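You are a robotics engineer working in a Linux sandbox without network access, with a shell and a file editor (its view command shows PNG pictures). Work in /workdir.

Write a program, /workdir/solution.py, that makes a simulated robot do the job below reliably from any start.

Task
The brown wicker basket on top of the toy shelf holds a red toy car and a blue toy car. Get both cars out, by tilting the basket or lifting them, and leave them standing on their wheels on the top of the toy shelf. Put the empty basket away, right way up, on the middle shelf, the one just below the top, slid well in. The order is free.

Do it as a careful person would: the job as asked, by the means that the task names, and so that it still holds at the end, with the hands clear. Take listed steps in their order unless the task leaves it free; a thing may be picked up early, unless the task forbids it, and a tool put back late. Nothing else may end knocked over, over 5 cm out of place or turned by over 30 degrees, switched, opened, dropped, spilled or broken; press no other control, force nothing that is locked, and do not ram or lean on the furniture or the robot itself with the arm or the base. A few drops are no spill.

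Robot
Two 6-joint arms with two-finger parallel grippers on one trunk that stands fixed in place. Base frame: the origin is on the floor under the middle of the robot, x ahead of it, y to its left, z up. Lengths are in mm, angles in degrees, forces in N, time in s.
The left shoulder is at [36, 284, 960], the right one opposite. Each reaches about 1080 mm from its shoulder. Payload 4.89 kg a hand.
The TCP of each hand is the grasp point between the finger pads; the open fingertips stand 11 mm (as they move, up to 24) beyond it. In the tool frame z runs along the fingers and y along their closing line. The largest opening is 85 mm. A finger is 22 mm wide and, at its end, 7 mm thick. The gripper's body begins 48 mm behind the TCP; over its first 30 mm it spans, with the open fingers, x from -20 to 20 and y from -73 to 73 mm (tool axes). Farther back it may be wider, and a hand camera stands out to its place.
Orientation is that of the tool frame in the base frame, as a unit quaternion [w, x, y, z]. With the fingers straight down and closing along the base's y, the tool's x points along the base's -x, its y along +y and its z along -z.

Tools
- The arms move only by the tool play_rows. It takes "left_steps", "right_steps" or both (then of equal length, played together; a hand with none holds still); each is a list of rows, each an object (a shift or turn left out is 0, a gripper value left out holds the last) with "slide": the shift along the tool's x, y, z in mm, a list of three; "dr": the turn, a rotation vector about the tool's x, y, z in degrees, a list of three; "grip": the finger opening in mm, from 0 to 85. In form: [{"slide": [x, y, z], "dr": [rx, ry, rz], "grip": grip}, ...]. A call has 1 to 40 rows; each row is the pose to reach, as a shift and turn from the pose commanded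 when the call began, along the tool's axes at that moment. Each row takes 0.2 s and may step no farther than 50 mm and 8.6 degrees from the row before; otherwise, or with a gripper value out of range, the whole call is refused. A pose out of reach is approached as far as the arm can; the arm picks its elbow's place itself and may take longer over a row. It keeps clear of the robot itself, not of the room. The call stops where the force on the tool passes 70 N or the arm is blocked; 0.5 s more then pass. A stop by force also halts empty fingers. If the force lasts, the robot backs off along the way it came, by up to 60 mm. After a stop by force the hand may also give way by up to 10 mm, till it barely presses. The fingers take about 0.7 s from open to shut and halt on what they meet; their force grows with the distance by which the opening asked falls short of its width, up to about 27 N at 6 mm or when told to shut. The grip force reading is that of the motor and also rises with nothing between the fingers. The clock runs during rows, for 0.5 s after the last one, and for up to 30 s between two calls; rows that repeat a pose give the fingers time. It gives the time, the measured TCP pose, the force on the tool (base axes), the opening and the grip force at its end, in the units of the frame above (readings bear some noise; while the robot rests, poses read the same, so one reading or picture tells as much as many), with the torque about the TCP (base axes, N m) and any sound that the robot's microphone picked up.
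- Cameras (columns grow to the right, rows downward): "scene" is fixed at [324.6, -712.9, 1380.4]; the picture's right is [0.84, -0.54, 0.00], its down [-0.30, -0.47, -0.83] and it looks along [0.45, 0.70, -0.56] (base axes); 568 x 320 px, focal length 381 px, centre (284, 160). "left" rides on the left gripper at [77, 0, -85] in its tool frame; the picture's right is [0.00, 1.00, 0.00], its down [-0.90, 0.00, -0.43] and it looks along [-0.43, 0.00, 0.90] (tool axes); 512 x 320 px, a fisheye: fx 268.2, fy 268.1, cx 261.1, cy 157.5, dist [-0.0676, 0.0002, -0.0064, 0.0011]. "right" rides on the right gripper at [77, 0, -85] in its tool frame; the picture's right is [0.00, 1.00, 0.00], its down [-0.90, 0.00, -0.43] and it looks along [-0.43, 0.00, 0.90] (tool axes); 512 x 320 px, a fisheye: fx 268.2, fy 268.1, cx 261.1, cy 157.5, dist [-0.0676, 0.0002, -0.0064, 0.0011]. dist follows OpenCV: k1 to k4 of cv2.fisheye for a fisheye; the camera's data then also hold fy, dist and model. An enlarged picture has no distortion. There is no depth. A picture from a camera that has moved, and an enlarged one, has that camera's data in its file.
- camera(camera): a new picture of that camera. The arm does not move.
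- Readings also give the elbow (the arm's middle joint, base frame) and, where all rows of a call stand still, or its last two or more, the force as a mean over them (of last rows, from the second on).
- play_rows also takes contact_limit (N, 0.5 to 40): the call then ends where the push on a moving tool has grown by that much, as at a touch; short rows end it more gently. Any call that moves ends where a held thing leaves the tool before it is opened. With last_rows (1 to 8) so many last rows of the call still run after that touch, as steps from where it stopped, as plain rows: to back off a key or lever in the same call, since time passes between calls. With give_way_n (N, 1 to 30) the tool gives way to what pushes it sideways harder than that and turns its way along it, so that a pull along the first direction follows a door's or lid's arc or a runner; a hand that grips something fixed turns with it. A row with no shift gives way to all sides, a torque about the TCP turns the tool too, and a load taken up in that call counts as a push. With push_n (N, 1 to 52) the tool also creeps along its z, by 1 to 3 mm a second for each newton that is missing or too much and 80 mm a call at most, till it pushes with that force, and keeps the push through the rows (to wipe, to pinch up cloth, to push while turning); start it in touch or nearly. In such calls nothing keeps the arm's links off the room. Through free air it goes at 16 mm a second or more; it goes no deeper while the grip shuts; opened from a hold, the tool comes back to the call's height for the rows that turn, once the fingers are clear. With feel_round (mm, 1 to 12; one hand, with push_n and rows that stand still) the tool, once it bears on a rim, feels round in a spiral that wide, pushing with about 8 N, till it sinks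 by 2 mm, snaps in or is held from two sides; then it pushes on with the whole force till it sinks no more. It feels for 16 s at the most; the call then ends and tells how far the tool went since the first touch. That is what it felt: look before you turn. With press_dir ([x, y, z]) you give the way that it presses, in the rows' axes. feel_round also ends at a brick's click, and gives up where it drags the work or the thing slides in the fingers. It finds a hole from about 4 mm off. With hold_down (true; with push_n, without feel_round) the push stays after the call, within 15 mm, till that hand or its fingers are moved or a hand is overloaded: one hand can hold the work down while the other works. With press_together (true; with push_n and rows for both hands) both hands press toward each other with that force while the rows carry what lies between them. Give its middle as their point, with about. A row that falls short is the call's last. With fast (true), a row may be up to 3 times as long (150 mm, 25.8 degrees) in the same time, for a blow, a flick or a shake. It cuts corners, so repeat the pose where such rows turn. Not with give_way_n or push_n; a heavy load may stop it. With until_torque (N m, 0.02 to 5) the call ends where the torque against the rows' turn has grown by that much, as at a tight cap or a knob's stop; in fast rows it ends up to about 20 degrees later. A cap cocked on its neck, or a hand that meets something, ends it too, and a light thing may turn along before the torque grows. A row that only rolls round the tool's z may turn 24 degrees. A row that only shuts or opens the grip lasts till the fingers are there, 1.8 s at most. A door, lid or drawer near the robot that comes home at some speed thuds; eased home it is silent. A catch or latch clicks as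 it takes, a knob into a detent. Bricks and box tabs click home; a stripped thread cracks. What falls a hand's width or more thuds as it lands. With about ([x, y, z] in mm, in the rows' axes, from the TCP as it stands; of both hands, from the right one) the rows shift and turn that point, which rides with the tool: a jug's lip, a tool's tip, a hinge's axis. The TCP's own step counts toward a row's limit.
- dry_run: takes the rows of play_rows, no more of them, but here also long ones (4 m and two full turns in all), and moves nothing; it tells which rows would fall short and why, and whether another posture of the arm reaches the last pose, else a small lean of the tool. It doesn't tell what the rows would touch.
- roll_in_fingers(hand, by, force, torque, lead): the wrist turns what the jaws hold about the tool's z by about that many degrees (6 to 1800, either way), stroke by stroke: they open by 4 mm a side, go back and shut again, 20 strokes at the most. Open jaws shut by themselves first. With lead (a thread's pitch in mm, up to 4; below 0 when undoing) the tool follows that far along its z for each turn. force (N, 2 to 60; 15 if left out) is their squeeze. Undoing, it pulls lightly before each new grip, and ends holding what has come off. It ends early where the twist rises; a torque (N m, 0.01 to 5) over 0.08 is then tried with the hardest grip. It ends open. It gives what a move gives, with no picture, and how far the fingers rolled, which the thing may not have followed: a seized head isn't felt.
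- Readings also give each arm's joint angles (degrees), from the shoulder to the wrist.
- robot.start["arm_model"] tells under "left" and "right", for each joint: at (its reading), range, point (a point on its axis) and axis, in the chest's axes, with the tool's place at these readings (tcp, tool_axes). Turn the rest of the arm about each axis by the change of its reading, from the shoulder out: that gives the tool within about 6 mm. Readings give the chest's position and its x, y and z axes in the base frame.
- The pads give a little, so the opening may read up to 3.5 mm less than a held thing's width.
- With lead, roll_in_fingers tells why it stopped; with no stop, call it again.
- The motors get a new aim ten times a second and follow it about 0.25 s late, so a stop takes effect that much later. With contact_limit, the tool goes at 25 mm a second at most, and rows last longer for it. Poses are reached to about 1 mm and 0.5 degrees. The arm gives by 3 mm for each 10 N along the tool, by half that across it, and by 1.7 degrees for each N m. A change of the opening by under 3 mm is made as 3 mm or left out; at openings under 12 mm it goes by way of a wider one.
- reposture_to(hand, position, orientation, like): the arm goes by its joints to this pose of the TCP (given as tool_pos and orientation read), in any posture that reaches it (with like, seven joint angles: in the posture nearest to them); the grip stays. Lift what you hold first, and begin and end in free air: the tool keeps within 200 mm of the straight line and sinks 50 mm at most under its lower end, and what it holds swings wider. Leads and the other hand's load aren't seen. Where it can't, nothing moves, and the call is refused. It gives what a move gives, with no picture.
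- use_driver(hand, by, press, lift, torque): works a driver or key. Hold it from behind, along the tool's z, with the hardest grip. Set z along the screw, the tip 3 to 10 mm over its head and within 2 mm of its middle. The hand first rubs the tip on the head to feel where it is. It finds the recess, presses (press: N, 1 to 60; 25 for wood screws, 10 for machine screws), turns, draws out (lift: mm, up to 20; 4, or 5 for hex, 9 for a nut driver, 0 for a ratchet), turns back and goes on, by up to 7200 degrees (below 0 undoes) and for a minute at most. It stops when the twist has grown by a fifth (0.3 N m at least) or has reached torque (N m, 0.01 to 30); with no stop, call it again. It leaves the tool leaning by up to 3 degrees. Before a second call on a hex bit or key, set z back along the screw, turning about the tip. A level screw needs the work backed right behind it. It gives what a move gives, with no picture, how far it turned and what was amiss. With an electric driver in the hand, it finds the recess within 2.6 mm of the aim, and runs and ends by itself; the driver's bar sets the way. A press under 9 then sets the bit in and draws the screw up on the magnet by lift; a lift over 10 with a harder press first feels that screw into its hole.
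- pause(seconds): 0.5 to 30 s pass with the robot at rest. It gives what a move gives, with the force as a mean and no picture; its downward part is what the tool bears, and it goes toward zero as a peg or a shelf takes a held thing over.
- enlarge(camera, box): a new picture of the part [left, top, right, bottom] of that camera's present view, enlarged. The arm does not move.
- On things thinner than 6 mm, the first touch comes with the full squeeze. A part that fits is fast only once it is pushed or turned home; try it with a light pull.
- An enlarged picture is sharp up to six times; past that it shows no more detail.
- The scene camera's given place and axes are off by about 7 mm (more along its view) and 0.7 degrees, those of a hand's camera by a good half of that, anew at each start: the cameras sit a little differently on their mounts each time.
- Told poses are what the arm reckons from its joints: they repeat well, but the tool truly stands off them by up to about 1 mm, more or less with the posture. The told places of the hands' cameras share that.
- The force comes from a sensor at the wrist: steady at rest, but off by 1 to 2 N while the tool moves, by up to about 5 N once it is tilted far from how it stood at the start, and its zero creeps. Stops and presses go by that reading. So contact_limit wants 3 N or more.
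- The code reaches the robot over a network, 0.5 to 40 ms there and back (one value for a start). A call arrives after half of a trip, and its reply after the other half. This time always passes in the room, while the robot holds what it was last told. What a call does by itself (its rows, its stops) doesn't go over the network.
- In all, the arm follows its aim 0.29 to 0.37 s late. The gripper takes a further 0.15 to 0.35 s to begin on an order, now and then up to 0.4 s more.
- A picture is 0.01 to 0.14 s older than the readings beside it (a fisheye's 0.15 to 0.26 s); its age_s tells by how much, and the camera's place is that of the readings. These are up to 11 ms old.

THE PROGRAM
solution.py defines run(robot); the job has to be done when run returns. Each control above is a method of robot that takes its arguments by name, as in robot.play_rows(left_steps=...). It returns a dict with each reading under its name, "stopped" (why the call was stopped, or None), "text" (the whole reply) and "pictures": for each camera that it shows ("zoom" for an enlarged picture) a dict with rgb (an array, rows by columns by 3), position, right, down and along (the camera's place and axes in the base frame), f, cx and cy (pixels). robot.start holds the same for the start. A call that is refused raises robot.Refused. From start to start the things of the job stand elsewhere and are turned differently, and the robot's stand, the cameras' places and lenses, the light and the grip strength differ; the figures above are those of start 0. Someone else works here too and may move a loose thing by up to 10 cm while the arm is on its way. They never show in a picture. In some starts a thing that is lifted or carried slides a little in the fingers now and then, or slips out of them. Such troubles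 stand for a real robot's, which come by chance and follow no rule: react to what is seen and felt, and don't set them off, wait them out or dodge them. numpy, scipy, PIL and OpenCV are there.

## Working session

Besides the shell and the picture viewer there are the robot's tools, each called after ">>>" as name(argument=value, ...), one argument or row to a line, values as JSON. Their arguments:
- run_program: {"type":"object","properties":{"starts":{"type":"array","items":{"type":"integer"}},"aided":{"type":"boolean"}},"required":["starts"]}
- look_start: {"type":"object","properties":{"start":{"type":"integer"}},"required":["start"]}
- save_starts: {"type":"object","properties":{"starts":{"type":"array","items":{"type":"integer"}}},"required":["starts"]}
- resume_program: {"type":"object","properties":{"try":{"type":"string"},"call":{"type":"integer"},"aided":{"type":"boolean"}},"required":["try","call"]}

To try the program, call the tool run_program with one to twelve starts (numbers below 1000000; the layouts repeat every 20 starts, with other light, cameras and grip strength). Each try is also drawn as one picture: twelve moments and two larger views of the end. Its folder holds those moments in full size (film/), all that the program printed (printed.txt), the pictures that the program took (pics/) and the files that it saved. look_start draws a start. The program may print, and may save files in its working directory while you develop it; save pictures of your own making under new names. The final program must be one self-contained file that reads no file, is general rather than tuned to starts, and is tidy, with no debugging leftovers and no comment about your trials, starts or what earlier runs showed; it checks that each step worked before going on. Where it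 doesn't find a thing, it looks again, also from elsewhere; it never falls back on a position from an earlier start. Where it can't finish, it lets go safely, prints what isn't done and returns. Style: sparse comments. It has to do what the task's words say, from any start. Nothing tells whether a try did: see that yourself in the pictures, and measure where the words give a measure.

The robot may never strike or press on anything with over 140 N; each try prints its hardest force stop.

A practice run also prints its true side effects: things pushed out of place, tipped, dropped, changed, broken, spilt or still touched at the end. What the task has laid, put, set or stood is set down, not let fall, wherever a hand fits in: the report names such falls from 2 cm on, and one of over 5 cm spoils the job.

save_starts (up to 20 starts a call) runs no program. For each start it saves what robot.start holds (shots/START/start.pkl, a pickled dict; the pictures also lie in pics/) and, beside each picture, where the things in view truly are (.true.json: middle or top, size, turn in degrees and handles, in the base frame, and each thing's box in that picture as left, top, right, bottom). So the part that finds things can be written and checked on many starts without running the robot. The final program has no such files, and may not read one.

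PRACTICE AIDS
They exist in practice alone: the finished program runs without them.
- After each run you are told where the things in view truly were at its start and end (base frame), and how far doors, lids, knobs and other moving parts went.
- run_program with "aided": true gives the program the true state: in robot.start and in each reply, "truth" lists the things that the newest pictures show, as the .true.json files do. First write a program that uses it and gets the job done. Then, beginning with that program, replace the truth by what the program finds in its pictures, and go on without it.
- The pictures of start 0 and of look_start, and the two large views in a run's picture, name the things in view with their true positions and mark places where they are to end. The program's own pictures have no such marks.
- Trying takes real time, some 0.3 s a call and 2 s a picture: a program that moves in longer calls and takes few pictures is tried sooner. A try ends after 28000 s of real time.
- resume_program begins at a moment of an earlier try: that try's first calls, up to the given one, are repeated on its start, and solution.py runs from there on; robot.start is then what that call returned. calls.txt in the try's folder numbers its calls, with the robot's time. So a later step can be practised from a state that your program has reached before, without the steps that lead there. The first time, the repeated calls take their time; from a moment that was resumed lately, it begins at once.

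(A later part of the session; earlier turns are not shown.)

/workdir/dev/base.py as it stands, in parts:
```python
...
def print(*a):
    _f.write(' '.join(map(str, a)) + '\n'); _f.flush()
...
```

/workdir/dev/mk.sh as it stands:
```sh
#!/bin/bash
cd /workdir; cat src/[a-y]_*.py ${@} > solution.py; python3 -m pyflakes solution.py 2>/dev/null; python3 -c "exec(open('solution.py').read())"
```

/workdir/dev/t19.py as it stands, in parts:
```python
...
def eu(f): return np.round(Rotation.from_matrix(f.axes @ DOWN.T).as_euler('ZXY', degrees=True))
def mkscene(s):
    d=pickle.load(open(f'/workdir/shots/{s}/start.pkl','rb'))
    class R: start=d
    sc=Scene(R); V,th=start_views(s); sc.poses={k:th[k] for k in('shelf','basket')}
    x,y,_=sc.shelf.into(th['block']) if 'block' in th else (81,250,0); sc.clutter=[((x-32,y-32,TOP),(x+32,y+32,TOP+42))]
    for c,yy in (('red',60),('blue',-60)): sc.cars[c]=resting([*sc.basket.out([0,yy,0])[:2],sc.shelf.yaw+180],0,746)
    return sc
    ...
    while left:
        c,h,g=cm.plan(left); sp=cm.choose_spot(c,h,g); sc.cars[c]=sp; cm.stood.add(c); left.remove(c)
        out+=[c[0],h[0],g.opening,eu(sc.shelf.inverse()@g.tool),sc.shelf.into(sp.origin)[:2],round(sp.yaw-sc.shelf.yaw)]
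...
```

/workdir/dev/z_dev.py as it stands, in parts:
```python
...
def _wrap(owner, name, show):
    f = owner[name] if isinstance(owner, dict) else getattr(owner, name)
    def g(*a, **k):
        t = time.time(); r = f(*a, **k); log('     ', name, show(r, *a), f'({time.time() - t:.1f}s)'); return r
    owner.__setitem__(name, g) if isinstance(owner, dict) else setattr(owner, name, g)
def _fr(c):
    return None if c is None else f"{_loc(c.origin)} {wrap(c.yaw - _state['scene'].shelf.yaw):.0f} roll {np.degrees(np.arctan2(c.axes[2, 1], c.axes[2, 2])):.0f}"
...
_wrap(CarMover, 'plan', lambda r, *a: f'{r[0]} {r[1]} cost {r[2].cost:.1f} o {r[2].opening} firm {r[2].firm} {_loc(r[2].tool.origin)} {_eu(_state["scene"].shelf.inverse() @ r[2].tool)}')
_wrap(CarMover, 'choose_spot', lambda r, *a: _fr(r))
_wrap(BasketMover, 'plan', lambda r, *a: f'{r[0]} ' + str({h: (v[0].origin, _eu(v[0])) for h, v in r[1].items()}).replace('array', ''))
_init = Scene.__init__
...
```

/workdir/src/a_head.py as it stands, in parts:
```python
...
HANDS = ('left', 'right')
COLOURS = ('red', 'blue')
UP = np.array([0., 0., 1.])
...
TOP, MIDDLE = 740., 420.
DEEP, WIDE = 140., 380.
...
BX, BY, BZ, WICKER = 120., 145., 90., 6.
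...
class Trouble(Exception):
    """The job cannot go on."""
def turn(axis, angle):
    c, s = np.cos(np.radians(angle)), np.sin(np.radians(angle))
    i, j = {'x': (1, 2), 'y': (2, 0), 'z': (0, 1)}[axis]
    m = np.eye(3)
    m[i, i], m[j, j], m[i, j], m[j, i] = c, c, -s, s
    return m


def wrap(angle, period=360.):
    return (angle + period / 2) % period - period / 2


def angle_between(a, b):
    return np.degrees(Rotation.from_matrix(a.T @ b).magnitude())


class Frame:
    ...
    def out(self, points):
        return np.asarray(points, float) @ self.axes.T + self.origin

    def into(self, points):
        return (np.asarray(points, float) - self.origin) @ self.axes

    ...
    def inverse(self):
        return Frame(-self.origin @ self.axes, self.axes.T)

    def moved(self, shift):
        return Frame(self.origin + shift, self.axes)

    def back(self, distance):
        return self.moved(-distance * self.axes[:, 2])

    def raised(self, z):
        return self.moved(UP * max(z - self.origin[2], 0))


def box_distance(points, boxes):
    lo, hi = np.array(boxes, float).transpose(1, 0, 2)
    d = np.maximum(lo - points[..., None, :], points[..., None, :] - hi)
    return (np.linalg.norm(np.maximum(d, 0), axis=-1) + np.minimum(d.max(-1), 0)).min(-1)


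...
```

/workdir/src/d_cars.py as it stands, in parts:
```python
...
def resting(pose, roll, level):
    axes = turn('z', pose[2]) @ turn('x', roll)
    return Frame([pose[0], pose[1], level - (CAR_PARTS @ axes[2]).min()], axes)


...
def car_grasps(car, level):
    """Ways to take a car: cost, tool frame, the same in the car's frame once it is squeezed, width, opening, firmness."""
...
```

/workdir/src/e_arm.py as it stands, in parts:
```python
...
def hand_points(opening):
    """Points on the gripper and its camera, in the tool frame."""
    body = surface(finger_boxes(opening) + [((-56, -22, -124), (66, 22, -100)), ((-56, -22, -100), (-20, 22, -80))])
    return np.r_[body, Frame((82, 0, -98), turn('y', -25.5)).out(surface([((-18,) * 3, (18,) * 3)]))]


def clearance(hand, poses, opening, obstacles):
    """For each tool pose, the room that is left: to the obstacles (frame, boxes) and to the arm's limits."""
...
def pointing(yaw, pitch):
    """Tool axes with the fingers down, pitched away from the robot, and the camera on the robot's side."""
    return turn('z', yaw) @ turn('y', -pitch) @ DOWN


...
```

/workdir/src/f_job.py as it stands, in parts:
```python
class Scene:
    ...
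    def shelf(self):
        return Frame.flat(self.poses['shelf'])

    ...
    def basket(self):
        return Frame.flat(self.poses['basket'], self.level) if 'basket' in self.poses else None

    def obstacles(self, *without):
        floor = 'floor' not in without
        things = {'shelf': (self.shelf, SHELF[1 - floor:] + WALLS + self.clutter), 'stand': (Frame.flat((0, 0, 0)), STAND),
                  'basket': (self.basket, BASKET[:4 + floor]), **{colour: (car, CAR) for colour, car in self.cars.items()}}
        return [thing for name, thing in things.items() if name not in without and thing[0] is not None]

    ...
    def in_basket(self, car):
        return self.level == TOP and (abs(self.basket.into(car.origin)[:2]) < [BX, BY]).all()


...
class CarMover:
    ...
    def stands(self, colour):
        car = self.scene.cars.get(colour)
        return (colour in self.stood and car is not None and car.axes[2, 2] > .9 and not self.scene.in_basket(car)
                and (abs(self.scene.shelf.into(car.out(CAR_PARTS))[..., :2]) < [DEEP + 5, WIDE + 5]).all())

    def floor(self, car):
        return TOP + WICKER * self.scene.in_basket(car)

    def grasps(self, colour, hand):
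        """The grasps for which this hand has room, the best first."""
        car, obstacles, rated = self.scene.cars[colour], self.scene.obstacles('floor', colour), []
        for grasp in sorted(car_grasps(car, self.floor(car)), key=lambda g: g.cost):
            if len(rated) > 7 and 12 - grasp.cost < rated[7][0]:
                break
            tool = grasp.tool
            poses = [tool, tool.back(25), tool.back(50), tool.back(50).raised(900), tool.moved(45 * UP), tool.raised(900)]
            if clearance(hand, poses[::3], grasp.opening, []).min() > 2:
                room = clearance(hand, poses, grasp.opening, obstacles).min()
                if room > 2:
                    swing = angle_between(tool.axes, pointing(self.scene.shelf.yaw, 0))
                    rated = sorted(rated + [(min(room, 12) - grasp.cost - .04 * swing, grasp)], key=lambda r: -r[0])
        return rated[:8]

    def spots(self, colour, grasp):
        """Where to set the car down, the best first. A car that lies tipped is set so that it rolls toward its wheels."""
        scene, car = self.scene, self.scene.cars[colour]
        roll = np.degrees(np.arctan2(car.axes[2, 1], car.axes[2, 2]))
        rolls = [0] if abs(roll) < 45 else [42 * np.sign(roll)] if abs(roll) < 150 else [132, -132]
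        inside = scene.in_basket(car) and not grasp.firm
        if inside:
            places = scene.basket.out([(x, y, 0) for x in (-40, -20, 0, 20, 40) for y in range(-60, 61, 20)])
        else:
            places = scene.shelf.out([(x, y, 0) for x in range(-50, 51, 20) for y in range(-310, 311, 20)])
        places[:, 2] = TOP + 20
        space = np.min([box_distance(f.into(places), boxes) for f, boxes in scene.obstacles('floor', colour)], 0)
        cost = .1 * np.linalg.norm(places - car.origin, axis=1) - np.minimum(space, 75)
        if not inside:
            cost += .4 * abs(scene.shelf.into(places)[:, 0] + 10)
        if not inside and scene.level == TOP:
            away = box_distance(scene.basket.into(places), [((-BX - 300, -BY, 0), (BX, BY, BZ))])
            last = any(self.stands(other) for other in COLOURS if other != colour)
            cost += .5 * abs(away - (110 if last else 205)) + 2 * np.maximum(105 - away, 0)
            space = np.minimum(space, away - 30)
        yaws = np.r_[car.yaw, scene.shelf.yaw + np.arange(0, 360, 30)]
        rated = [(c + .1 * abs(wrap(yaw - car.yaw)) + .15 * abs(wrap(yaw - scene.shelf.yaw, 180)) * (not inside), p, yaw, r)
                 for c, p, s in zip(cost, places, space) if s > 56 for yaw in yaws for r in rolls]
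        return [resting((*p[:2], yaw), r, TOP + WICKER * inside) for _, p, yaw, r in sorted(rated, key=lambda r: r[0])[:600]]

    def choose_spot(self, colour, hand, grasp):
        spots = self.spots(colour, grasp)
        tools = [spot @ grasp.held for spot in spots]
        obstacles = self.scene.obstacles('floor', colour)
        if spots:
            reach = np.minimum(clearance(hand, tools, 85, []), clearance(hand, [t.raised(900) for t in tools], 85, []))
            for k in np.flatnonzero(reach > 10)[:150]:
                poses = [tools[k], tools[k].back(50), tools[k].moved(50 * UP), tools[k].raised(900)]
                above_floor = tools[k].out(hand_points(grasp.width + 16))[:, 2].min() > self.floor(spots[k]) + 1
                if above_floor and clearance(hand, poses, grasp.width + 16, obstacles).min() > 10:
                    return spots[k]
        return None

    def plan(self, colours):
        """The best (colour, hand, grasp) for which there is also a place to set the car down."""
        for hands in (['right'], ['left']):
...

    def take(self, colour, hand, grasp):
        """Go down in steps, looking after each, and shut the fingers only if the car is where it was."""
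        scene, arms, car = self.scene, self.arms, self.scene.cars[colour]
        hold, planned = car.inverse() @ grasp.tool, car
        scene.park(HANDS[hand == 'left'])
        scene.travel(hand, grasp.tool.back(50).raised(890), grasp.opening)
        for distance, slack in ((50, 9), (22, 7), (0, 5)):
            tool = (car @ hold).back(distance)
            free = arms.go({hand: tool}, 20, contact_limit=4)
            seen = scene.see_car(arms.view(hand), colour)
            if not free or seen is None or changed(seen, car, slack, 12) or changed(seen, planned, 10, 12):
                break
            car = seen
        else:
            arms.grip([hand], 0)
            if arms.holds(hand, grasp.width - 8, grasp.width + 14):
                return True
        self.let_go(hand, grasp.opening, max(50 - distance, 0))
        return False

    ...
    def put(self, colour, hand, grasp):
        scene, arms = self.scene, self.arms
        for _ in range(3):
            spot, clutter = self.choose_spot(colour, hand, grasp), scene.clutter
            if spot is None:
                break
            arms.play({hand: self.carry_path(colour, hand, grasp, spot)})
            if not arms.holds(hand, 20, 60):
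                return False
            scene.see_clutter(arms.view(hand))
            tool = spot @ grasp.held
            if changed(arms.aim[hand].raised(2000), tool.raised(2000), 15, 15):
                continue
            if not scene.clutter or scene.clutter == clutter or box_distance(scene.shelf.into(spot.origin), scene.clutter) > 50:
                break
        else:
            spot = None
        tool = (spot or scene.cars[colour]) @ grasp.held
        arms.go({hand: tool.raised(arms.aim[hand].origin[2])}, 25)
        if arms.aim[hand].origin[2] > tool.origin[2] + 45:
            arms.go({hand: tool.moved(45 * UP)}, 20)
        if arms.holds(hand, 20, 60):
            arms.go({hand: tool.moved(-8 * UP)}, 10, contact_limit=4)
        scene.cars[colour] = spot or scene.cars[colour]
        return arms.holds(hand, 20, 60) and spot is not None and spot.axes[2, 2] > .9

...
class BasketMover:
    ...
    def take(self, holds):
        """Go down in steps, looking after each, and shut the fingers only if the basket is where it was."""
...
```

```bash
cd /workdir && python3 dev/t19.py
```

```text
0 [831 53 45.] [-57.3 -89.8] r r 64 [-0 0 0.] [-10 210.] -180 b l 72 [90 0 24.] [ -57.3 -149.8] -180 | -110 ('l', ([-60 , 142 , 76.2]), ([ -0,  0, -45.])) ('r', ([-117, -30,  56.]), ([ 90,  0, -15.])) push 27 -35.0 1.9
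1 [760 -18 45.] [-40.3 -89.8] b r 64 [-0 0 0.] [-50 250.] -180 r r 64 [-0 0 0.] [-10 150.] -180 | -110 ('l', ([-60 , 142 , 76.2]), ([ -0,  0, -45.])) ('r', ([-117, -30,  56.]), ([ 90,  0, -15.])) push 27 -35.0 2.0
2 [725  0  0.] [-34 -90.] r r 64 [-0 0 0.] [-30 190.] 180 b r 64 [ 2 -9 12.] [-50 290.] 60 | -110 ('l', ([-30, 142, 56.]), ([ -0,  0, -15.])) ('r', ([-117, -30,  56.]), ([90, 0, 0.])) push 24 -35.0 2.0
3 [ 725 -100  0.] [ -5 -126.] b r 64 [-0 0 0.] [-10 210.] 180 r r 64 [-0 0 0.] [-10 110.] 180 | -110 ('l', ([-30, 142, 56.]), ([ -0,  0, -15.])) ('r', ([-117, -30,  56.]), ([90, 0, 0.])) push 24 -35.0 1.7
4 [725  0  0.] [ -5 -234.] b r 64 [-0 0 0.] [-10 110.] 180 r r 64 [-0 0 0.] [-10 10.] 180 | -110 ('l', ([-30, 142, 56.]), ([ -0,  0, -15.])) ('r', ([-117, -30,  56.]), ([90, 0, 0.])) push 24 -35.0 1.9
7 [725 -50  0.] [ -5 -179.] b r 64 [-0 0 0.] [-10 170.] 180 r r 64 [-0 0 0.] [-10 70.] 180 | -110 ('l', ([-30, 142, 56.]), ([ -0,  0, -15.])) ('r', ([-117, -30,  56.]), ([90, 0, 0.])) push 24 -35.0 1.7
11 [831 53 45.] [-44.5 -89.8] r r 64 [-0 0 0.] [-30 230.] -180 b r 64 [ -0  0 -12.] [ 50 150.] -180 | -110 ('l', ([-60 , 142 , 76.2]), ([ -0,  0, -45.])) ('r', ([-117, -30,  56.]), ([ 90,  0, -15.])) push 27 -35.0 1.9
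14 [ 725 -100  0.] [ -5 -138.] b r 64 [-0 0 0.] [-10 210.] 180 r r 64 [-0 0 0.] [-10 110.] 180 | -110 ('l', ([-30, 142, 56.]), ([ -0,  0, -15.])) ('r', ([-117, -30,  56.]), ([90, 0, 0.])) push 24 -35.0 1.7
16 [831 53 45.] [-54.4 -89.8] r r 64 [-0 0 0.] [-10 210.] -180 b l 72 [90 0 24.] [ -54.4 -149.8] -180 | -110 ('l', ([-60 , 142 , 76.2]), ([ -0,  0, -45.])) ('r', ([-117, -30,  56.]), ([ 90,  0, -15.])) push 27 -35.0 1.8
```

```bash
cd /workdir && cat > dev/t20.py <<'E'
exec(open('dev/t19.py').read().split("if __name__")[0])
sc=mkscene(0); cm=CarMover(sc)
for colour in COLOURS:
  car=sc.cars[colour]; obs=sc.obstacles('floor',colour)
  for hand in HANDS:
    for g in sorted(car_grasps(car,746),key=lambda g:g.cost):
        t=g.tool; poses=[t,t.back(25),t.back(50),t.back(50).raised(900),t.moved(45*UP),t.raised(900)]
        e=eu(sc.shelf.inverse()@t)
        if g.firm and g.opening==64 and abs(e[1])<1: print(colour,hand,e,round(g.cost,1),clearance(hand,poses,g.opening,[]),clearance(hand,poses,g.opening,obs))
print(cm.grasps('blue','right'))
E
python3 dev/t20.py | cut -c1-200
```

```text
red left [180.   0.   0.] 1.5 [51.3 49.1 46.1 31.6 46.8 31.6] [ 7.9  9.3 19.1 31.6 16.5 31.6]
red left [-0.  0.  0.] 1.5 [51.3 49.1 46.1 31.6 46.8 31.6] [ 7.9  9.3 19.1 31.6 16.5 31.6]
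red left [180.   0.  12.] 3.9 [64.5 63.7 62.1 48.7 60.5 46.7] [ 7.9  8.  17.5 48.7 15.9 46.7]
red left [180.   0. -12.] 3.9 [34.5 30.5 25.7 11.3 29.7 14.7] [ 0.5 -3.9 -8.2 -8.2  0.5  0.5]
red left [-0.  0. 12.] 3.9 [34.5 30.5 25.7 11.3 29.7 14.7] [ 0.5 -3.9 -8.2 -8.2  0.5  0.5]
red left [ -0.   0. -12.] 3.9 [64.5 63.7 62.1 48.7 60.5 46.7] [ 4.   8.  17.5 48.7 15.9 46.7]
red left [180.   0.  24.] 6.3 [74.  74.5 74.  62.3 71.3 59.7] [ 7.9  7.9 15.2 62.3 15.1 59.7]
red left [180.   0. -24.] 6.3 [ 14.5   8.6   1.9 -12.2  10.   -4.3] [-44.3 -53.  -61.6 -61.6 -44.3 -44.3]
red left [-0.  0. 24.] 6.3 [ 14.5   8.6   1.9 -12.2  10.   -4.3] [-44.3 -53.  -61.6 -61.6 -44.3 -44.3]
red left [ -0.   0. -24.] 6.3 [74.  74.5 74.  62.3 71.3 59.7] [-2.4  6.9 15.2 62.3 15.1 59.7]
red right [180.   0.   0.] 1.5 [53.2 53.2 53.2 39.9 53.2 39.9] [ 7.9  9.3 19.1 39.9 16.5 39.9]
red right [-0.  0.  0.] 1.5 [59.8 57.5 54.5 39.9 55.2 39.9] [ 7.9  9.3 19.1 39.9 16.5 39.9]
red right [180.   0.  12.] 3.9 [57.8 58.5 59.1 59.1 57.8 57.8] [ 7.9  8.  17.5 59.1 15.9 57.8]
red right [180.   0. -12.] 3.9 [  4.6  -3.  -11.2 -25.9  -0.6 -16. ] [  4.   -3.  -11.2 -25.9  -0.6 -16. ]
red right [-0.  0. 12.] 3.9 [  4.6  -3.  -11.2 -25.9  -0.6 -16. ] [  4.6  -3.  -11.2 -25.9  -0.6 -16. ]
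red right [ -0.   0. -12.] 3.9 [111.3 114.8 117.4 104.1 107.8  94.3] [ 4.   8.  17.5 64.  15.9 64. ]
red right [180.   0.  24.] 6.3 [58.6 60.  61.5 61.5 58.6 58.6] [ 7.9  7.9 15.2 61.5 15.1 58.6]
red right [180.   0. -24.] 6.3 [-52.2 -64.4 -77.1 -91.3 -57.2 -71.8] [-52.2 -64.4 -77.1 -91.3 -57.2 -71.8]
red right [-0.  0. 24.] 6.3 [-52.2 -64.4 -77.1 -91.3 -57.2 -71.8] [-52.2 -64.4 -77.1 -91.3 -57.2 -71.8]
red right [ -0.   0. -24.] 6.3 [146.1 146.  145.9 145.9 146.1 145.5] [-2.4  6.9 15.2 63.2 15.1 63.2]
blue left [180.   0.   0.] 1.5 [-65.9 -67.8 -70.4 -83.  -69.9 -83. ] [-65.9 -67.8 -70.4 -83.  -69.9 -83. ]
blue left [-0.  0.  0.] 1.5 [-65.9 -67.8 -70.4 -83.  -69.9 -83. ] [-65.9 -67.8 -70.4 -83.  -69.9 -83. ]
blue left [180.   0.  12.] 3.9 [-54.4 -55.1 -56.5 -68.1 -57.9 -69.9] [-54.4 -55.1 -56.5 -68.1 -57.9 -69.9]
blue left [180.   0. -12.] 3.9 [ -80.6  -84.1  -88.3 -100.8  -84.7  -97.8] [ -80.6  -84.1  -88.3 -100.8  -84.7  -97.8]
blue left [-0.  0. 12.] 3.9 [ -80.6  -84.1  -88.3 -100.8  -84.7  -97.8] [ -80.6  -84.1  -88.3 -100.8  -84.7  -97.8]
blue left [ -0.   0. -12.] 3.9 [-54.4 -55.1 -56.5 -68.1 -57.9 -69.9] [-54.4 -55.1 -56.5 -68.1 -57.9 -69.9]
blue left [180.   0.  24.] 6.3 [-46.  -45.6 -46.1 -56.3 -48.4 -58.6] [-46.  -45.6 -46.1 -56.3 -48.4 -58.6]
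blue left [180.   0. -24.] 6.3 [ -98.1 -103.3 -109.2 -121.4 -102.  -114.3] [ -98.1 -103.3 -109.2 -121.4 -102.  -114.3]
blue left [-0.  0. 24.] 6.3 [ -98.1 -103.3 -109.2 -121.4 -102.  -114.3] [ -98.1 -103.3 -109.2 -121.4 -102.  -114.3]
blue left [ -0.   0. -24.] 6.3 [-46.  -45.6 -46.1 -56.3 -48.4 -58.6] [-46.  -45.6 -46.1 -56.3 -48.4 -58.6]
blue right [180.   0.   0.] 1.5 [18.3 16.2 13.3 -0.6 13.9 -0.6] [ 7.9  9.3 13.3 -0.6 13.9 -0.6]
blue right [-0.  0.  0.] 1.5 [18.3 16.2 13.3 -0.6 13.9 -0.6] [ 7.9  9.3 13.3 -0.6 13.9 -0.6]
blue right [180.   0.  12.] 3.9 [67.4 70.6 73.  60.5 64.  51.2] [ 7.9  8.  17.5 60.5 15.9 51.2]
blue right [180.   0. -12.] 3.9 [-34.3 -41.5 -49.3 -63.3 -39.1 -53.8] [-34.3 -41.5 -49.3 -63.3 -39.1 -53.8]
blue right [-0.  0. 12.] 3.9 [-34.3 -41.5 -49.3 -63.3 -39.1 -53.8] [-34.3 -41.5 -49.3 -63.3 -39.1 -53.8]
blue right [ -0.   0. -12.] 3.9 [67.4 70.6 73.  60.5 64.  51.2] [ 4.   8.  17.5 60.5 15.9 51.2]
blue right [180.   0.  24.] 6.3 [87.6 89.3 91.  91.  87.6 87.6] [ 7.9  7.9 15.2 63.2 15.1 63.2]
blue right [180.   0. -24.] 6.3 [ -88.5 -100.2 -112.4 -125.9  -93.2 -107.1] [ -88.5 -100.2 -112.4 -125.9  -93.2 -107.1]
blue right [-0.  0. 24.] 6.3 [ -88.5 -100.2 -112.4 -125.9  -93.2 -107.1] [ -88.5 -100.2 -112.4 -125.9  -93.2 -107.1]
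blue right [ -0.   0. -24.] 6.3 [111.3 120.1 128.1 117.9 109.7  99.8] [-2.4  6.9 15.2 63.2 15.1 63.2]
[(np.float64(6.187002335262464), Grasp(cost=np.float64(5.452997664737536), tool=<__main__.Frame object at 0x7fc403824ef0>, held=<__main__.Frame object at 0x7fc403821d30>, width=38, opening=64, firm=Tr
```

```bash
cd /workdir && python3 - <<'E'
s=open('src/f_job.py').read()
a=s.index("    def spots(self, colour, grasp):"); b=s.index("    def take(self, colour, hand, grasp):")
new='''    def spots(self, colour, grasp):
        """Cost and frame of the places for the car, the best first. A tipped car is set so that it rolls toward its wheels."""
        scene, car = self.scene, self.scene.cars[colour]
        roll = np.degrees(np.arctan2(car.axes[2, 1], car.axes[2, 2]))
        rolls = [0] if abs(roll) < 45 else [42 * np.sign(roll)] if abs(roll) < 150 else [132, -132]
        inside = scene.in_basket(car) and not grasp.firm
        if inside:
            places = scene.basket.out([(x, y, 20) for x in range(-40, 41, 20) for y in range(-60, 61, 20)])
        else:
            places = scene.shelf.out([(x, y, TOP + 20) for x in range(-70, 51, 20) for y in range(-320, 321, 10)])
        yaws = np.r_[car.yaw, scene.shelf.yaw + np.arange(0, 360, 30)]
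        outline = np.array([[(x, y, 0) for x in (-45, 0, 45) for y in (-25, 0, 25)] @ turn('z', yaw).T for yaw in yaws])
        points = places[:, None, None] + outline
        space = np.min([box_distance(f.into(points), boxes).min(-1) for f, boxes in scene.obstacles('floor', colour)], 0)
        cost = .1 * abs(wrap(yaws - car.yaw)) - np.minimum(space, 45) + .03 * np.linalg.norm(places - car.origin, axis=1)[:, None]
        if not inside:
            cost += .4 * abs(scene.shelf.into(places)[:, :1] + 10) + .15 * abs(wrap(yaws - scene.shelf.yaw, 180))
            space = np.minimum(space, scene.shelf.into(points)[..., 0].min(-1) + DEEP)
        if not inside and scene.level == TOP:
            away = box_distance(scene.basket.into(points), [((-BX - 300, -BY, 0), (BX, BY, BZ))]).min(-1)
            last = any(self.stands(other) for other in COLOURS if other != colour)
            cost += .5 * abs(away - (75 if last else 170)) + np.maximum(70 - away, 0)
            space = np.minimum(space, away - 20)
        order = sorted(np.argwhere(space > 22), key=lambda at: cost[tuple(at)])[:900]
        return [(cost[i, j], resting((*places[i, :2], yaws[j]), r, TOP + WICKER * inside)) for i, j in order for r in rolls]

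    def choose_spot(self, colour, hand, grasp):
        """Cost and frame of the best place that the hand can reach, or None."""
        spots, obstacles = self.spots(colour, grasp), self.scene.obstacles('floor', colour)
        if not spots:
            return None
        tools, opening = [spot @ grasp.held for _, spot in spots], grasp.width + 16
        reach = np.minimum(clearance(hand, tools, 85, []), clearance(hand, [t.raised(870) for t in tools], 85, []))
        for k in np.flatnonzero(reach > 8)[:150]:
            poses = [tools[k], tools[k].back(50), tools[k].moved(50 * UP), tools[k].raised(870)]
            above_floor = tools[k].out(hand_points(opening))[:, 2].min() > self.floor(spots[k][1]) + 1
            if above_floor and clearance(hand, poses, opening, obstacles).min() > 8:
                return spots[k]
        return None

    def plan(self, colours):
        """The best (colour, hand, grasp), with the place to set the car down reckoned in."""
        options = [(cost + 6 * (hand == 'left'), colour, hand, grasp)
                   for colour in colours for hand in HANDS for cost, grasp in self.grasps(colour, hand)]
        plans = []
        for cost, colour, hand, grasp in sorted(options, key=lambda option: option[0]):
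            spot = self.choose_spot(colour, hand, grasp)
            if spot is not None:
                plans.append((cost + .3 * spot[0], colour, hand, grasp))
            if len(plans) > 4:
                break
        if not plans:
            raise Trouble('no way to take the ' + ' or the '.join(colours) + ' car')
        return min(plans, key=lambda plan: plan[0])[1:]

'''
s=s[:a]+new+s[b:]
a=s.index("    def grasps(self, colour, hand):"); b=s.index("    def spots(self, colour, grasp):")
new='''    def grasps(self, colour, hand):
        """Cost and grasp for the best of the grasps for which this hand has room."""
        car, obstacles, rated = self.scene.cars[colour], self.scene.obstacles('floor', colour), []
        for grasp in sorted(car_grasps(car, self.floor(car)), key=lambda g: g.cost):
            if len(rated) > 7 and grasp.cost - 12 > rated[7][0]:
                break
            tool = grasp.tool
            poses = [tool, tool.back(25), tool.back(50), tool.back(50).raised(890), tool.moved(45 * UP), tool.raised(890)]
            if clearance(hand, poses[::3], grasp.opening, []).min() > 2:
                room = clearance(hand, poses, grasp.opening, obstacles).min()
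                if room > 2:
                    swing = angle_between(tool.axes, pointing(self.scene.shelf.yaw, 0))
                    rated = sorted(rated + [(grasp.cost + .04 * swing - min(room, 12), grasp)], key=lambda r: r[0])
        return rated[:8]

'''
s=s[:a]+new+s[b:]
s=s.replace('''            spot, clutter = self.choose_spot(colour, hand, grasp), scene.clutter
            if spot is None:''','''            spot, clutter = (self.choose_spot(colour, hand, grasp) or [None])[-1], scene.clutter
            if spot is None:''')
open('src/f_job.py','w').write(s)
s=open('dev/z_dev.py').read()
s=s.replace("_wrap(CarMover, 'choose_spot', lambda r, *a: _fr(r))\n","_wrap(CarMover, 'carry_path', lambda r, s, c, h, g, spot: _fr(spot))\n")
open('dev/z_dev.py','w').write(s)
s=open('dev/t19.py').read()
s=s.replace("sp=cm.choose_spot(c,h,g);","sp=cm.choose_spot(c,h,g)[1];")
open('dev/t19.py','w').write(s)
E
python3 dev/t19.py | cut -d'|' -f1; time python3 dev/t19.py | awk '{print $NF}'
```

```text
0 [831 53 45.] [-57.3 -89.8] r r 64 [-0 9 0.] [-10 230.] -180 b r 64 [-0 -9 -0.] [-10 150.] -180 
1 [760 -18 45.] [-40.3 -89.8] r r 64 [-0 0 0.] [-10 230.] -180 b r 64 [-0 -9 -0.] [-10 150.] -180 
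2 [725  0  0.] [-34 -90.] r r 64 [-0 0 0.] [-50 230.] 180 b r 64 [-0 -9 0.] [-10 150.] 180 
3 [ 725 -100  0.] [ -5 -126.] r r 64 [-0 0 0.] [-10 190.] 180 b r 64 [-0 -9 0.] [-10 110.] 180 
4 [725  0  0.] [ -5 -234.] r r 64 [-0 0 0.] [-10 80.] 180 b r 64 [-0 -9 0.] [-10  0.] 180 
7 [725 -50  0.] [ -5 -179.] r r 64 [-0 0 0.] [-10 140.] 180 b r 64 [-0 -9 0.] [-10 60.] 180 
11 [831 53 45.] [-44.5 -89.8] r r 64 [-0 0 0.] [-10 230.] -180 b r 64 [ -0 -18 -0.] [-10 150.] -180 
14 [ 725 -100  0.] [ -5 -138.] r r 64 [-0 0 0.] [-10 180.] 180 b r 64 [-0 -9 0.] [-10 100.] 180 
16 [831 53 45.] [-54.4 -89.8] r r 64 [-0 9 0.] [-10 230.] -180 b r 64 [-0 -9 -0.] [-10 150.] -180 
3.4
3.9
4.4
3.9
4.4
4.3
4.3
4.0
3.8
real	0m36.941s
user	0m36.043s
sys	0m0.432s
```

```bash
cd /workdir && sed -i 's/grasp.cost + .04 \* swing - min(room, 12)/grasp.cost + .04 * swing - 1.5 * min(room, 8)/' src/f_job.py && python3 dev/t19.py | cut -d'|' -f1; dev/mk.sh dev/z_dev.py
```

```text
0 [831 53 45.] [-57.3 -89.8] r r 64 [-0 0 0.] [-10 220.] -180 b r 64 [-0 -9 -0.] [-10 140.] -180 
1 [760 -18 45.] [-40.3 -89.8] r r 64 [-0 0 0.] [-10 230.] -180 b r 64 [-0 0 0.] [-10 140.] -180 
2 [725  0  0.] [-34 -90.] r r 64 [-0 0 0.] [-50 230.] 180 b r 64 [-0 0 0.] [-10 140.] 180 
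3 [ 725 -100  0.] [ -5 -126.] r r 64 [-0 0 0.] [-10 190.] 180 b r 64 [-0 0 0.] [-10 100.] 180 
4 [725  0  0.] [ -5 -234.] r r 64 [-0 0 0.] [-10 80.] 180 b r 64 [-0 0 0.] [-10 -10.] 180 
7 [725 -50  0.] [ -5 -179.] r r 64 [-0 0 0.] [-10 140.] 180 b r 64 [-0 0 0.] [-10 50.] 180 
11 [831 53 45.] [-44.5 -89.8] r r 64 [-0 0 0.] [-10 230.] -180 b r 64 [-0 -9 -0.] [-10 150.] -180 
14 [ 725 -100  0.] [ -5 -138.] r r 64 [-0 0 0.] [-10 180.] 180 b r 64 [-0 0 0.] [-10 90.] 180 
16 [831 53 45.] [-54.4 -89.8] r r 64 [-0 0 0.] [-10 220.] -180 b r 64 [-0 -9 -0.] [-10 140.] -180 
```

>>> run_program(
  starts=[2,0],
  aided=true,
)

```text
start 2: the program ran to its end; ended at 179 s after 110 calls; force stops 0; side effects: none; picture: runs/013_start2/film.png
truly, at the start (base frame, mm): toy car middle [691.0, -30.0, 766.0], turned -90.0 degrees; toy shelf top shelf top [725.0, 0.0, 740.0], turned -90.0 degrees; toy car middle [691.0, -150.0, 766.0], turned -90.0 degrees; apple basket middle [691.0, -90.0, 785.0], turned 0.0 degrees; family room light switch middle [867.0, 330.0, 1173.0], turned to 25.0 degrees (shut -25.0, open 25.0)
truly, at the end (base frame, mm): toy car middle [660.0, 239.0, 760.0], turned -90.0 degrees; toy shelf top shelf top [725.0, 0.0, 740.0], turned -90.0 degrees; toy car middle [719.0, 149.0, 760.0], turned -90.0 degrees; apple basket middle [746.0, -110.0, 465.0], turned 0.0 degrees; family room light switch middle [867.0, 330.0, 1173.0], turned to 25.0 degrees (shut -25.0, open 25.0); letter block middle [777.0, 328.0, 760.0], turned -67.0 degrees
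truly, parts that move: family room light switch turns from -25 (shut) to 25 (open) degrees: 25 at the start, 25 to 25 on the way, 25 at the end
Done: both cars stand on the top, the basket is on the middle shelf.

start 0: the program ran to its end; ended at 130 s after 79 calls; force stops 0; side effects: none; picture: runs/013_start0/film.png
truly, at the start (base frame, mm): toy car middle [812.0, -8.0, 766.0], turned -45.0 degrees; toy shelf top shelf top [831.0, 53.0, 740.0], turned -45.0 degrees; toy car middle [897.0, -93.0, 766.0], turned -45.0 degrees; apple basket middle [854.0, -51.0, 785.0], turned 45.0 degrees; toy shelf second shelf top [831.0, 53.0, 420.0], turned -45.0 degrees; letter block middle [619.0, 305.0, 760.0], turned -22.0 degrees
truly, at the end (base frame, mm): toy car middle [656.0, 216.0, 760.0], turned -45.0 degrees; toy shelf top shelf top [831.0, 53.0, 740.0], turned -45.0 degrees; toy car middle [719.0, 152.0, 760.0], turned -45.0 degrees; apple basket middle [923.0, -10.0, 465.0], turned 45.0 degrees; toy shelf second shelf top [831.0, 53.0, 420.0], turned -45.0 degrees; letter block middle [619.0, 305.0, 760.0], turned -22.0 degrees
Done: both cars stand on the top, the basket is on the middle shelf.
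```

```bash
cd /workdir && cat runs/013_start2/log.txt | cut -c1-170
```

```text
      best_fit shelf [723.8  -5.    0. ] 0.74 (0.6s)
  1 play l t4 [ -20  210 1024] F [1 0 0] o 85.1 0 
  2 cam left # car [-33 -25 766] 180 t0; car [ -33 -145  766] 180 t0; basket [-33 -85 785] -0 t0
  3 play r t6 [ -39 -164 1024] F [0 0 0] o 85.1 0 
  4 cam right # car [-33 -25 766] 180 t0; car [ -33 -145  766] 180 t0; basket [-33 -85 785] -0 t0
      best_fit shelf [724.7  -2.2  -0.2] 0.73 (0.8s)
      best_fit basket [-29 -89   0] -0 roll 0 0.87 (0.3s)
  5 play l t12 [-389  330 1079] F [0 0 0] o 85.1 0 
  6 play r t13 [ -50  -90 1024] F [0 0 0] o 85.1 0 
  7 cam right # car [-37 -29 766] -180 t0; car [ -37 -149  766] -180 t0; basket [-37 -89 785] 0 t0
      best_fit basket [-33 -88   0] 1 roll 0 0.63 (0.2s)
      find_car red [-39 -28 766] -179 roll 0 (0.1s)
      find_car blue [ -37 -148  766] 177 roll 0 (0.1s)
      plan red right cost 1.5 o 64 firm True [-39 -28 772] [1. 0. 0.] (2.0s)
  8 play r t18 [-39 -27 890] F [0 0 0] o 64.0 0 
  9 play r t21 [-39 -27 823] F [0 0 0] o 64.4 0 
 10 cam right # car [-37 -29 766] -180 t0; car [ -37 -149  766] -180 t0; basket [-37 -89 785] 0 t0
      find_car red [-40 -29 766] -180 roll 0 (0.2s)
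 11 play r t23 [-40 -28 794] F [0 0 0] o 64.0 0 
 12 cam right # car [-37 -29 766] -180 t0; car [ -37 -149  766] -180 t0; basket [-37 -89 785] 0 t0
      find_car red [-39 -29 766] -180 roll 0 (0.2s)
 13 play r t25 [-39 -29 772] F [0 0 0] o 64.0 0 
 14 cam right # car [-37 -29 766] -180 t0; car [ -37 -149  766] -180 t0; basket [-37 -89 785] 0 t0
      find_car red [-39 -30 766] -180 roll 0 (0.2s)
 15 play r t27 [-39 -29 772] F [0 0 0] o 38.0 25 
      carry_path [-70 240 760] -180 roll 0 (0.0s)
 16 play r t31 [-70 241 886] F [-1  0 -1] o 38.0 25 
 17 cam right # car [-68 241 880] -180 t0; car [ -37 -149  766] -180 t0; basket [-37 -89 785] 0 t0
 18 play r t32 [-70 241 886] F [ 0  0 -1] o 38.0 24 
 19 play r t34 [-70 240 811] F [ 0  0 -1] o 38.0 25 
 20 play r t37 [-70 240 766] F [0 1 0] o 38.0 25 stopped in row 6 (right hand): the force on the tool changed by as much as 
 21 play r t38 [-70 240 766] F [0 1 0] o 54.0 0 
 22 play r t40 [-70 240 890] F [0 0 0] o 54.0 0 
 23 cam right # car [-68 240 760] -180 t0; car [ -37 -149  766] -180 t0; basket [-37 -89 785] 0 t0
      find_car red [-71 239 760] -180 roll 0 (0.1s)
 24 play r t43 [ -52  -88 1024] F [0 0 0] o 84.7 0 
 25 cam right # car [-68 240 760] -180 t0; car [ -37 -149  766] -180 t0; basket [-37 -89 785] 0 t0
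      best_fit basket [-34 -94   0] 1 roll 0 0.66 (0.2s)
      find_car blue [ -39 -154  766] 178 roll 0 (0.1s)
      plan blue right cost 1.5 o 64 firm True [ -39 -154  772] [-2.  0.  0.] (0.9s)
 26 play r t46 [ -38 -154  890] F [0 0 0] o 64.0 0 
 27 play r t50 [ -38 -153  822] F [0 0 0] o 64.0 0 
 28 cam right # car [-68 240 760] -180 t0; car [  12 -189  766] -179 t0; basket [-37 -89 785] 0 t0
      find_car blue [  11 -189  766] -179 roll 0 (0.2s)
 29 play r t51 [ -38 -153  822] F [0 1 0] o 64.0 0 
 30 play r t52 [ -38 -153  890] F [ 0  0 -1] o 64.0 0 
 31 play r t54 [ -53  -94 1023] F [0 0 0] o 85.1 0 
 32 cam right # car [-68 240 760] -180 t0; car [  12 -189  766] -179 t0; basket [-37 -89 785] 0 t0
      best_fit basket [-34 -90   0] 1 roll 0 0.67 (0.2s)
      find_car blue [  11 -189  766] 179 roll 0 (0.1s)
      plan blue right cost 24.2 o 72 firm False [  21 -189  800] [89. -9.  0.] (1.1s)
 33 play r t59 [  13 -188  890] F [0 1 0] o 72.0 0 
 34 play r t61 [  14 -188  849] F [0 1 0] o 72.0 0 
 35 cam right # car [-68 240 760] -180 t0; car [  12 -189  766] -179 t0; basket [-37 -89 785] 0 t0
      find_car blue [  11 -186  766] -168 roll 0 (0.2s)
 36 play r t62 [  14 -188  849] F [0 1 0] o 72.0 0 
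 37 play r t64 [  14 -189  890] F [ 0  0 -1] o 72.0 0 
 38 play r t67 [ -53  -90 1023] F [ 0  0 -1] o 85.1 0 
 39 cam right # car [-68 240 760] -180 t0; car [  12 -189  766] -179 t0; basket [-37 -89 785] 0 t0
      best_fit basket [-34 -90   0] 0 roll 0 0.69 (0.2s)
      find_car blue [   9 -191  766] -180 roll 0 (0.1s)
      plan blue right cost 24.2 o 72 firm False [  18 -191  800] [-90.   9.   0.] (1.0s)
 40 play r t72 [  11 -190  890] F [0 1 0] o 72.0 0 
 41 play r t74 [  11 -190  848] F [0 1 0] o 72.0 0 
 42 cam right # car [-68 240 760] -180 t0; car [  12 -189  766] -179 t0; basket [-37 -89 785] 0 t0
      find_car blue [   8 -188  766] -180 roll 0 (0.1s)
 43 play r t76 [  15 -187  821] F [0 0 0] o 72.0 0 
 44 cam right # car [-68 240 760] -180 t0; car [  12 -189  766] -179 t0; basket [-37 -89 785] 0 t0
      find_car blue [   8 -188  766] -179 roll 0 (0.2s)
 45 play r t78 [  19 -188  799] F [0 0 0] o 72.0 0 
 46 cam right # car [-68 240 760] -180 t0; car [  12 -189  766] -179 t0; basket [-37 -89 785] 0 t0
      find_car blue [   8 -187  766] -180 roll 0 (0.2s)
 47 play r t80 [  19 -188  800] F [0 0 0] o 46.0 25 
      carry_path [ -14 -150  766] -180 roll 0 (0.0s)
 48 play r t81 [  -1 -150  824] F [ 0  0 -1] o 46.0 25 
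 49 cam right # car [-68 240 760] -180 t0; car [ -10 -152  792] -180 t9; basket [-37 -89 785] 0 t0
 50 play r t82 [  -1 -150  825] F [ 0  0 -1] o 46.0 25 
 51 play r t84 [   0 -150  802] F [0 1 0] o 46.0 25 stopped in row 4 (right hand): the force on the tool changed by as much as 
 52 play r t85 [   0 -150  802] F [0 0 0] o 61.6 0 
 53 play r t87 [  -1 -150  890] F [ 0  0 -1] o 61.6 0 
 54 cam right # car [-68 240 760] -180 t0; car [  -9 -152  766] -180 t0; basket [-37 -89 785] 0 t0
      find_car blue [ -13 -152  766] -180 roll 0 (0.1s)
 55 play r t90 [ -53  -90 1024] F [0 0 0] o 85.1 0 
 56 cam right # car [-68 240 760] -180 t0; car [  -9 -152  766] -180 t0; basket [-37 -89 785] 0 t0
      best_fit basket [-35 -91   0] 1 roll 0 0.68 (0.2s)
      find_car blue [ -12 -153  766] 178 roll 0 (0.1s)
      plan blue right cost 5.5 o 64 firm True [ -12 -151  776] [-2. -9.  0.] (0.8s)
 57 play r t93 [ -12 -143  890] F [0 1 0] o 64.4 0 
 58 play r t97 [ -11 -143  826] F [0 0 0] o 64.4 0 
 59 cam right # car [-68 240 760] -180 t0; car [  -9 -152  766] -180 t0; basket [-37 -89 785] 0 t0
      find_car blue [ -11 -152  766] 179 roll 0 (0.2s)
 60 play r t99 [ -11 -145  798] F [0 1 0] o 64.4 0 
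 61 cam right # car [-68 240 760] -180 t0; car [  -9 -152  766] -180 t0; basket [-37 -89 785] 0 t0
      find_car blue [ -10 -152  766] 179 roll 0 (0.2s)
 62 play r t100 [ -10 -149  776] F [ 0  1 -1] o 64.4 0 
 63 cam right # car [-68 240 760] -180 t0; car [  -9 -152  766] -180 t0; basket [-37 -89 785] 0 t0
      find_car blue [  -8 -153  766] 179 roll 0 (0.2s)
 64 play r t103 [ -10 -149  777] F [0 0 2] o 40.1 24 
      carry_path [-10 150 760] -180 roll 0 (0.0s)
 65 play r t107 [-10 150 894] F [ 0  0 -1] o 38.8 22 
 66 cam right # car [-68 240 760] -180 t0; car [ -9 150 883] -180 t4; basket [-37 -89 785] 0 t0
 67 play r t108 [-10 150 894] F [ 0  0 -1] o 38.8 23 
 68 play r t110 [-10 150 815] F [ 0  0 -1] o 38.8 22 
 69 play r t112 [-10 150 771] F [0 0 0] o 38.0 21 stopped in row 6 (right hand): the force on the tool changed by as much as 
 70 play r t114 [-10 150 771] F [0 1 0] o 54.0 0 
 71 play r t115 [-10 150 890] F [ 0  1 -1] o 54.0 0 
 72 cam right # car [-68 240 760] -180 t0; car [ -9 150 760] -180 t0; basket [-37 -89 785] 0 t0
      find_car blue [-10 150 760] 178 roll 0 (0.1s)
 73 play r t118 [ -55  -91 1024] F [0 0 0] o 85.1 0 
 74 cam right # car [-68 240 760] -180 t0; car [ -9 150 760] -180 t0; basket [-37 -89 785] 0 t0
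      best_fit basket [-35 -94   0] 0 roll 0 0.69 (0.2s)
      plan -110 {'left': (([-30., 142.,  56.]), ([ -0.,   0., -15.])), 'right': (([-117.,  -30.,   56.]), ([90.,  0.,  0.]))} (0.9s)
 75 play r t122 [-152 -124  868] F [ 0  1 -1] o 40.5 0 
 76 play l t126 [-87  48 866] F [ 0 -1  0] o 40.1 0 
 77 cam left # car [-68 240 760] -180 t0; car [ -9 150 760] -180 t0; basket [-37 -89 785] 0 t0
 78 cam right # car [-68 240 760] -180 t0; car [ -9 150 760] -180 t0; basket [-37 -89 785] 0 t0
      best_fit basket [-35 -89   0] 0 roll 0 0.78 (0.2s)
 79 play l t128 [-76  53 831] F [-1 -1  0] o 40.1 0 
 79 play r t128 [-151 -119  832] F [0 0 0] o 40.5 0 
 80 cam left # car [-68 240 760] -180 t0; car [ -9 150 760] -180 t0; basket [-37 -89 785] 0 t0
 81 cam right # car [-68 240 760] -180 t0; car [ -9 150 760] -180 t0; basket [-37 -89 785] 0 t0
      best_fit basket [-36 -89   0] 0 roll 0 0.72 (0.2s)
 82 play l t131 [-67  53 794] F [-1  0 -1] o 40.1 0 
 82 play r t131 [-153 -119  796] F [0 0 0] o 40.5 0 
 83 play l t132 [-67  53 794] F [-1 -1 -1] o 6.1 25 
 83 play r t132 [-153 -118  796] F [0 1 0] o 6.1 24 
 84 play l t134 [-67  53 824] F [ 0 -1 -2] o 6.1 24 
 84 play r t134 [-153 -118  826] F [ 0  0 -2] o 6.1 24 
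 85 play l t136 [-231   53  824] F [ 0 -2 -1] o 6.1 25 
 85 play r t136 [-316 -119  826] F [ 0  1 -2] o 6.1 24 
 86 play l t138 [-323   32  824] F [ 0 -2 -2] o 6.1 24 
 86 play r t138 [-408 -140  826] F [ 1  2 -2] o 6.1 24 
 87 play l t140 [-324   32  655] F [ 0 -2 -1] o 6.1 25 
 87 play r t140 [-408 -140  656] F [ 0  2 -1] o 6.1 24 
 88 play l t143 [-231   33  529] F [-1 -2 -2] o 6.1 24 
 88 play r t143 [-317 -139  531] F [ 0  2 -1] o 6.1 24 
 89 play l t144 [-177   33  519] F [-1 -2 -2] o 6.1 24 
 89 play r t144 [-261 -139  521] F [-1  2 -2] o 6.1 25 
 90 play l t147 [-177   33  474] F [ 0 -1 -2] o 6.1 25 stopped in row 5 (left hand): the force on the tool changed by as much as w
 90 play r t147 [-262 -139  476] F [-1  1  0] o 6.1 25 stopped in row 5 (left hand): the force on the tool changed by as much as w
 91 play l t148 [-177   33  474] F [ 0 -1 -1] o 40.1 0 
 92 play l t150 [-196   33  546] F [-1 -1  0] o 40.1 0 
 93 play r t151 [-212 -139  476] F [-1  0  1] o 6.1 24 
 94 play r t152 [-212 -139  476] F [ 0  0 -1] o 40.1 0 
 95 play r t154 [-212 -140  548] F [ 0  0 -1] o 40.1 0 
 96 play l t158 [-383  332 1081] F [ 1 -1 -1] o 85.1 0 
 97 play r t162 [-220 -111  590] F [ 0  1 -1] o 85.1 0 
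 98 cam right # car [-68 240 760] -180 t0; car [ -9 150 760] -180 t0; basket [ -95 -109  465] 0 t0
      best_fit basket [ -92 -111    0] -0 roll 0 0.68 (0.2s)
 99 play r t164 [-252 -112  475] F [0 1 0] o 85.1 0 
100 play r t170 [-118 -112  475] F [-2  1 -1] o 85.1 0 stopped in row 7 (right hand): the force on the tool changed by as much as 
101 play r t172 [-252 -111  476] F [0 2 0] o 85.1 0 
102 play r t174 [-220 -111  591] F [ 0  2 -1] o 85.1 0 
103 cam right # car [-68 240 760] -180 t0; car [ -9 150 760] -180 t0; basket [  18 -109  465] 0 t0
      best_fit basket [  25 -108    0] -0 roll 0 0.62 (0.2s)
104 play r t178 [-144  238 1013] F [ 0  0 -1] o 85.1 0 
105 cam right # car [-68 240 760] -180 t0; car [ -9 150 760] -180 t0; basket [  18 -109  465] 0 t0
      find_car red [-68 240 760] 179 roll 0 (0.1s)
106 play r t179 [ -56  148 1020] F [0 0 0] o 85.1 0 
107 cam right # car [-68 240 760] -180 t0; car [ -9 150 760] -180 t0; basket [  18 -109  465] 0 t0
      find_car blue [-10 148 760] 179 roll 0 (0.1s)
END car [-68 240 760] -180 t0; car [ -9 150 760] -180 t0; basket [  18 -109  465] 0 t0
```

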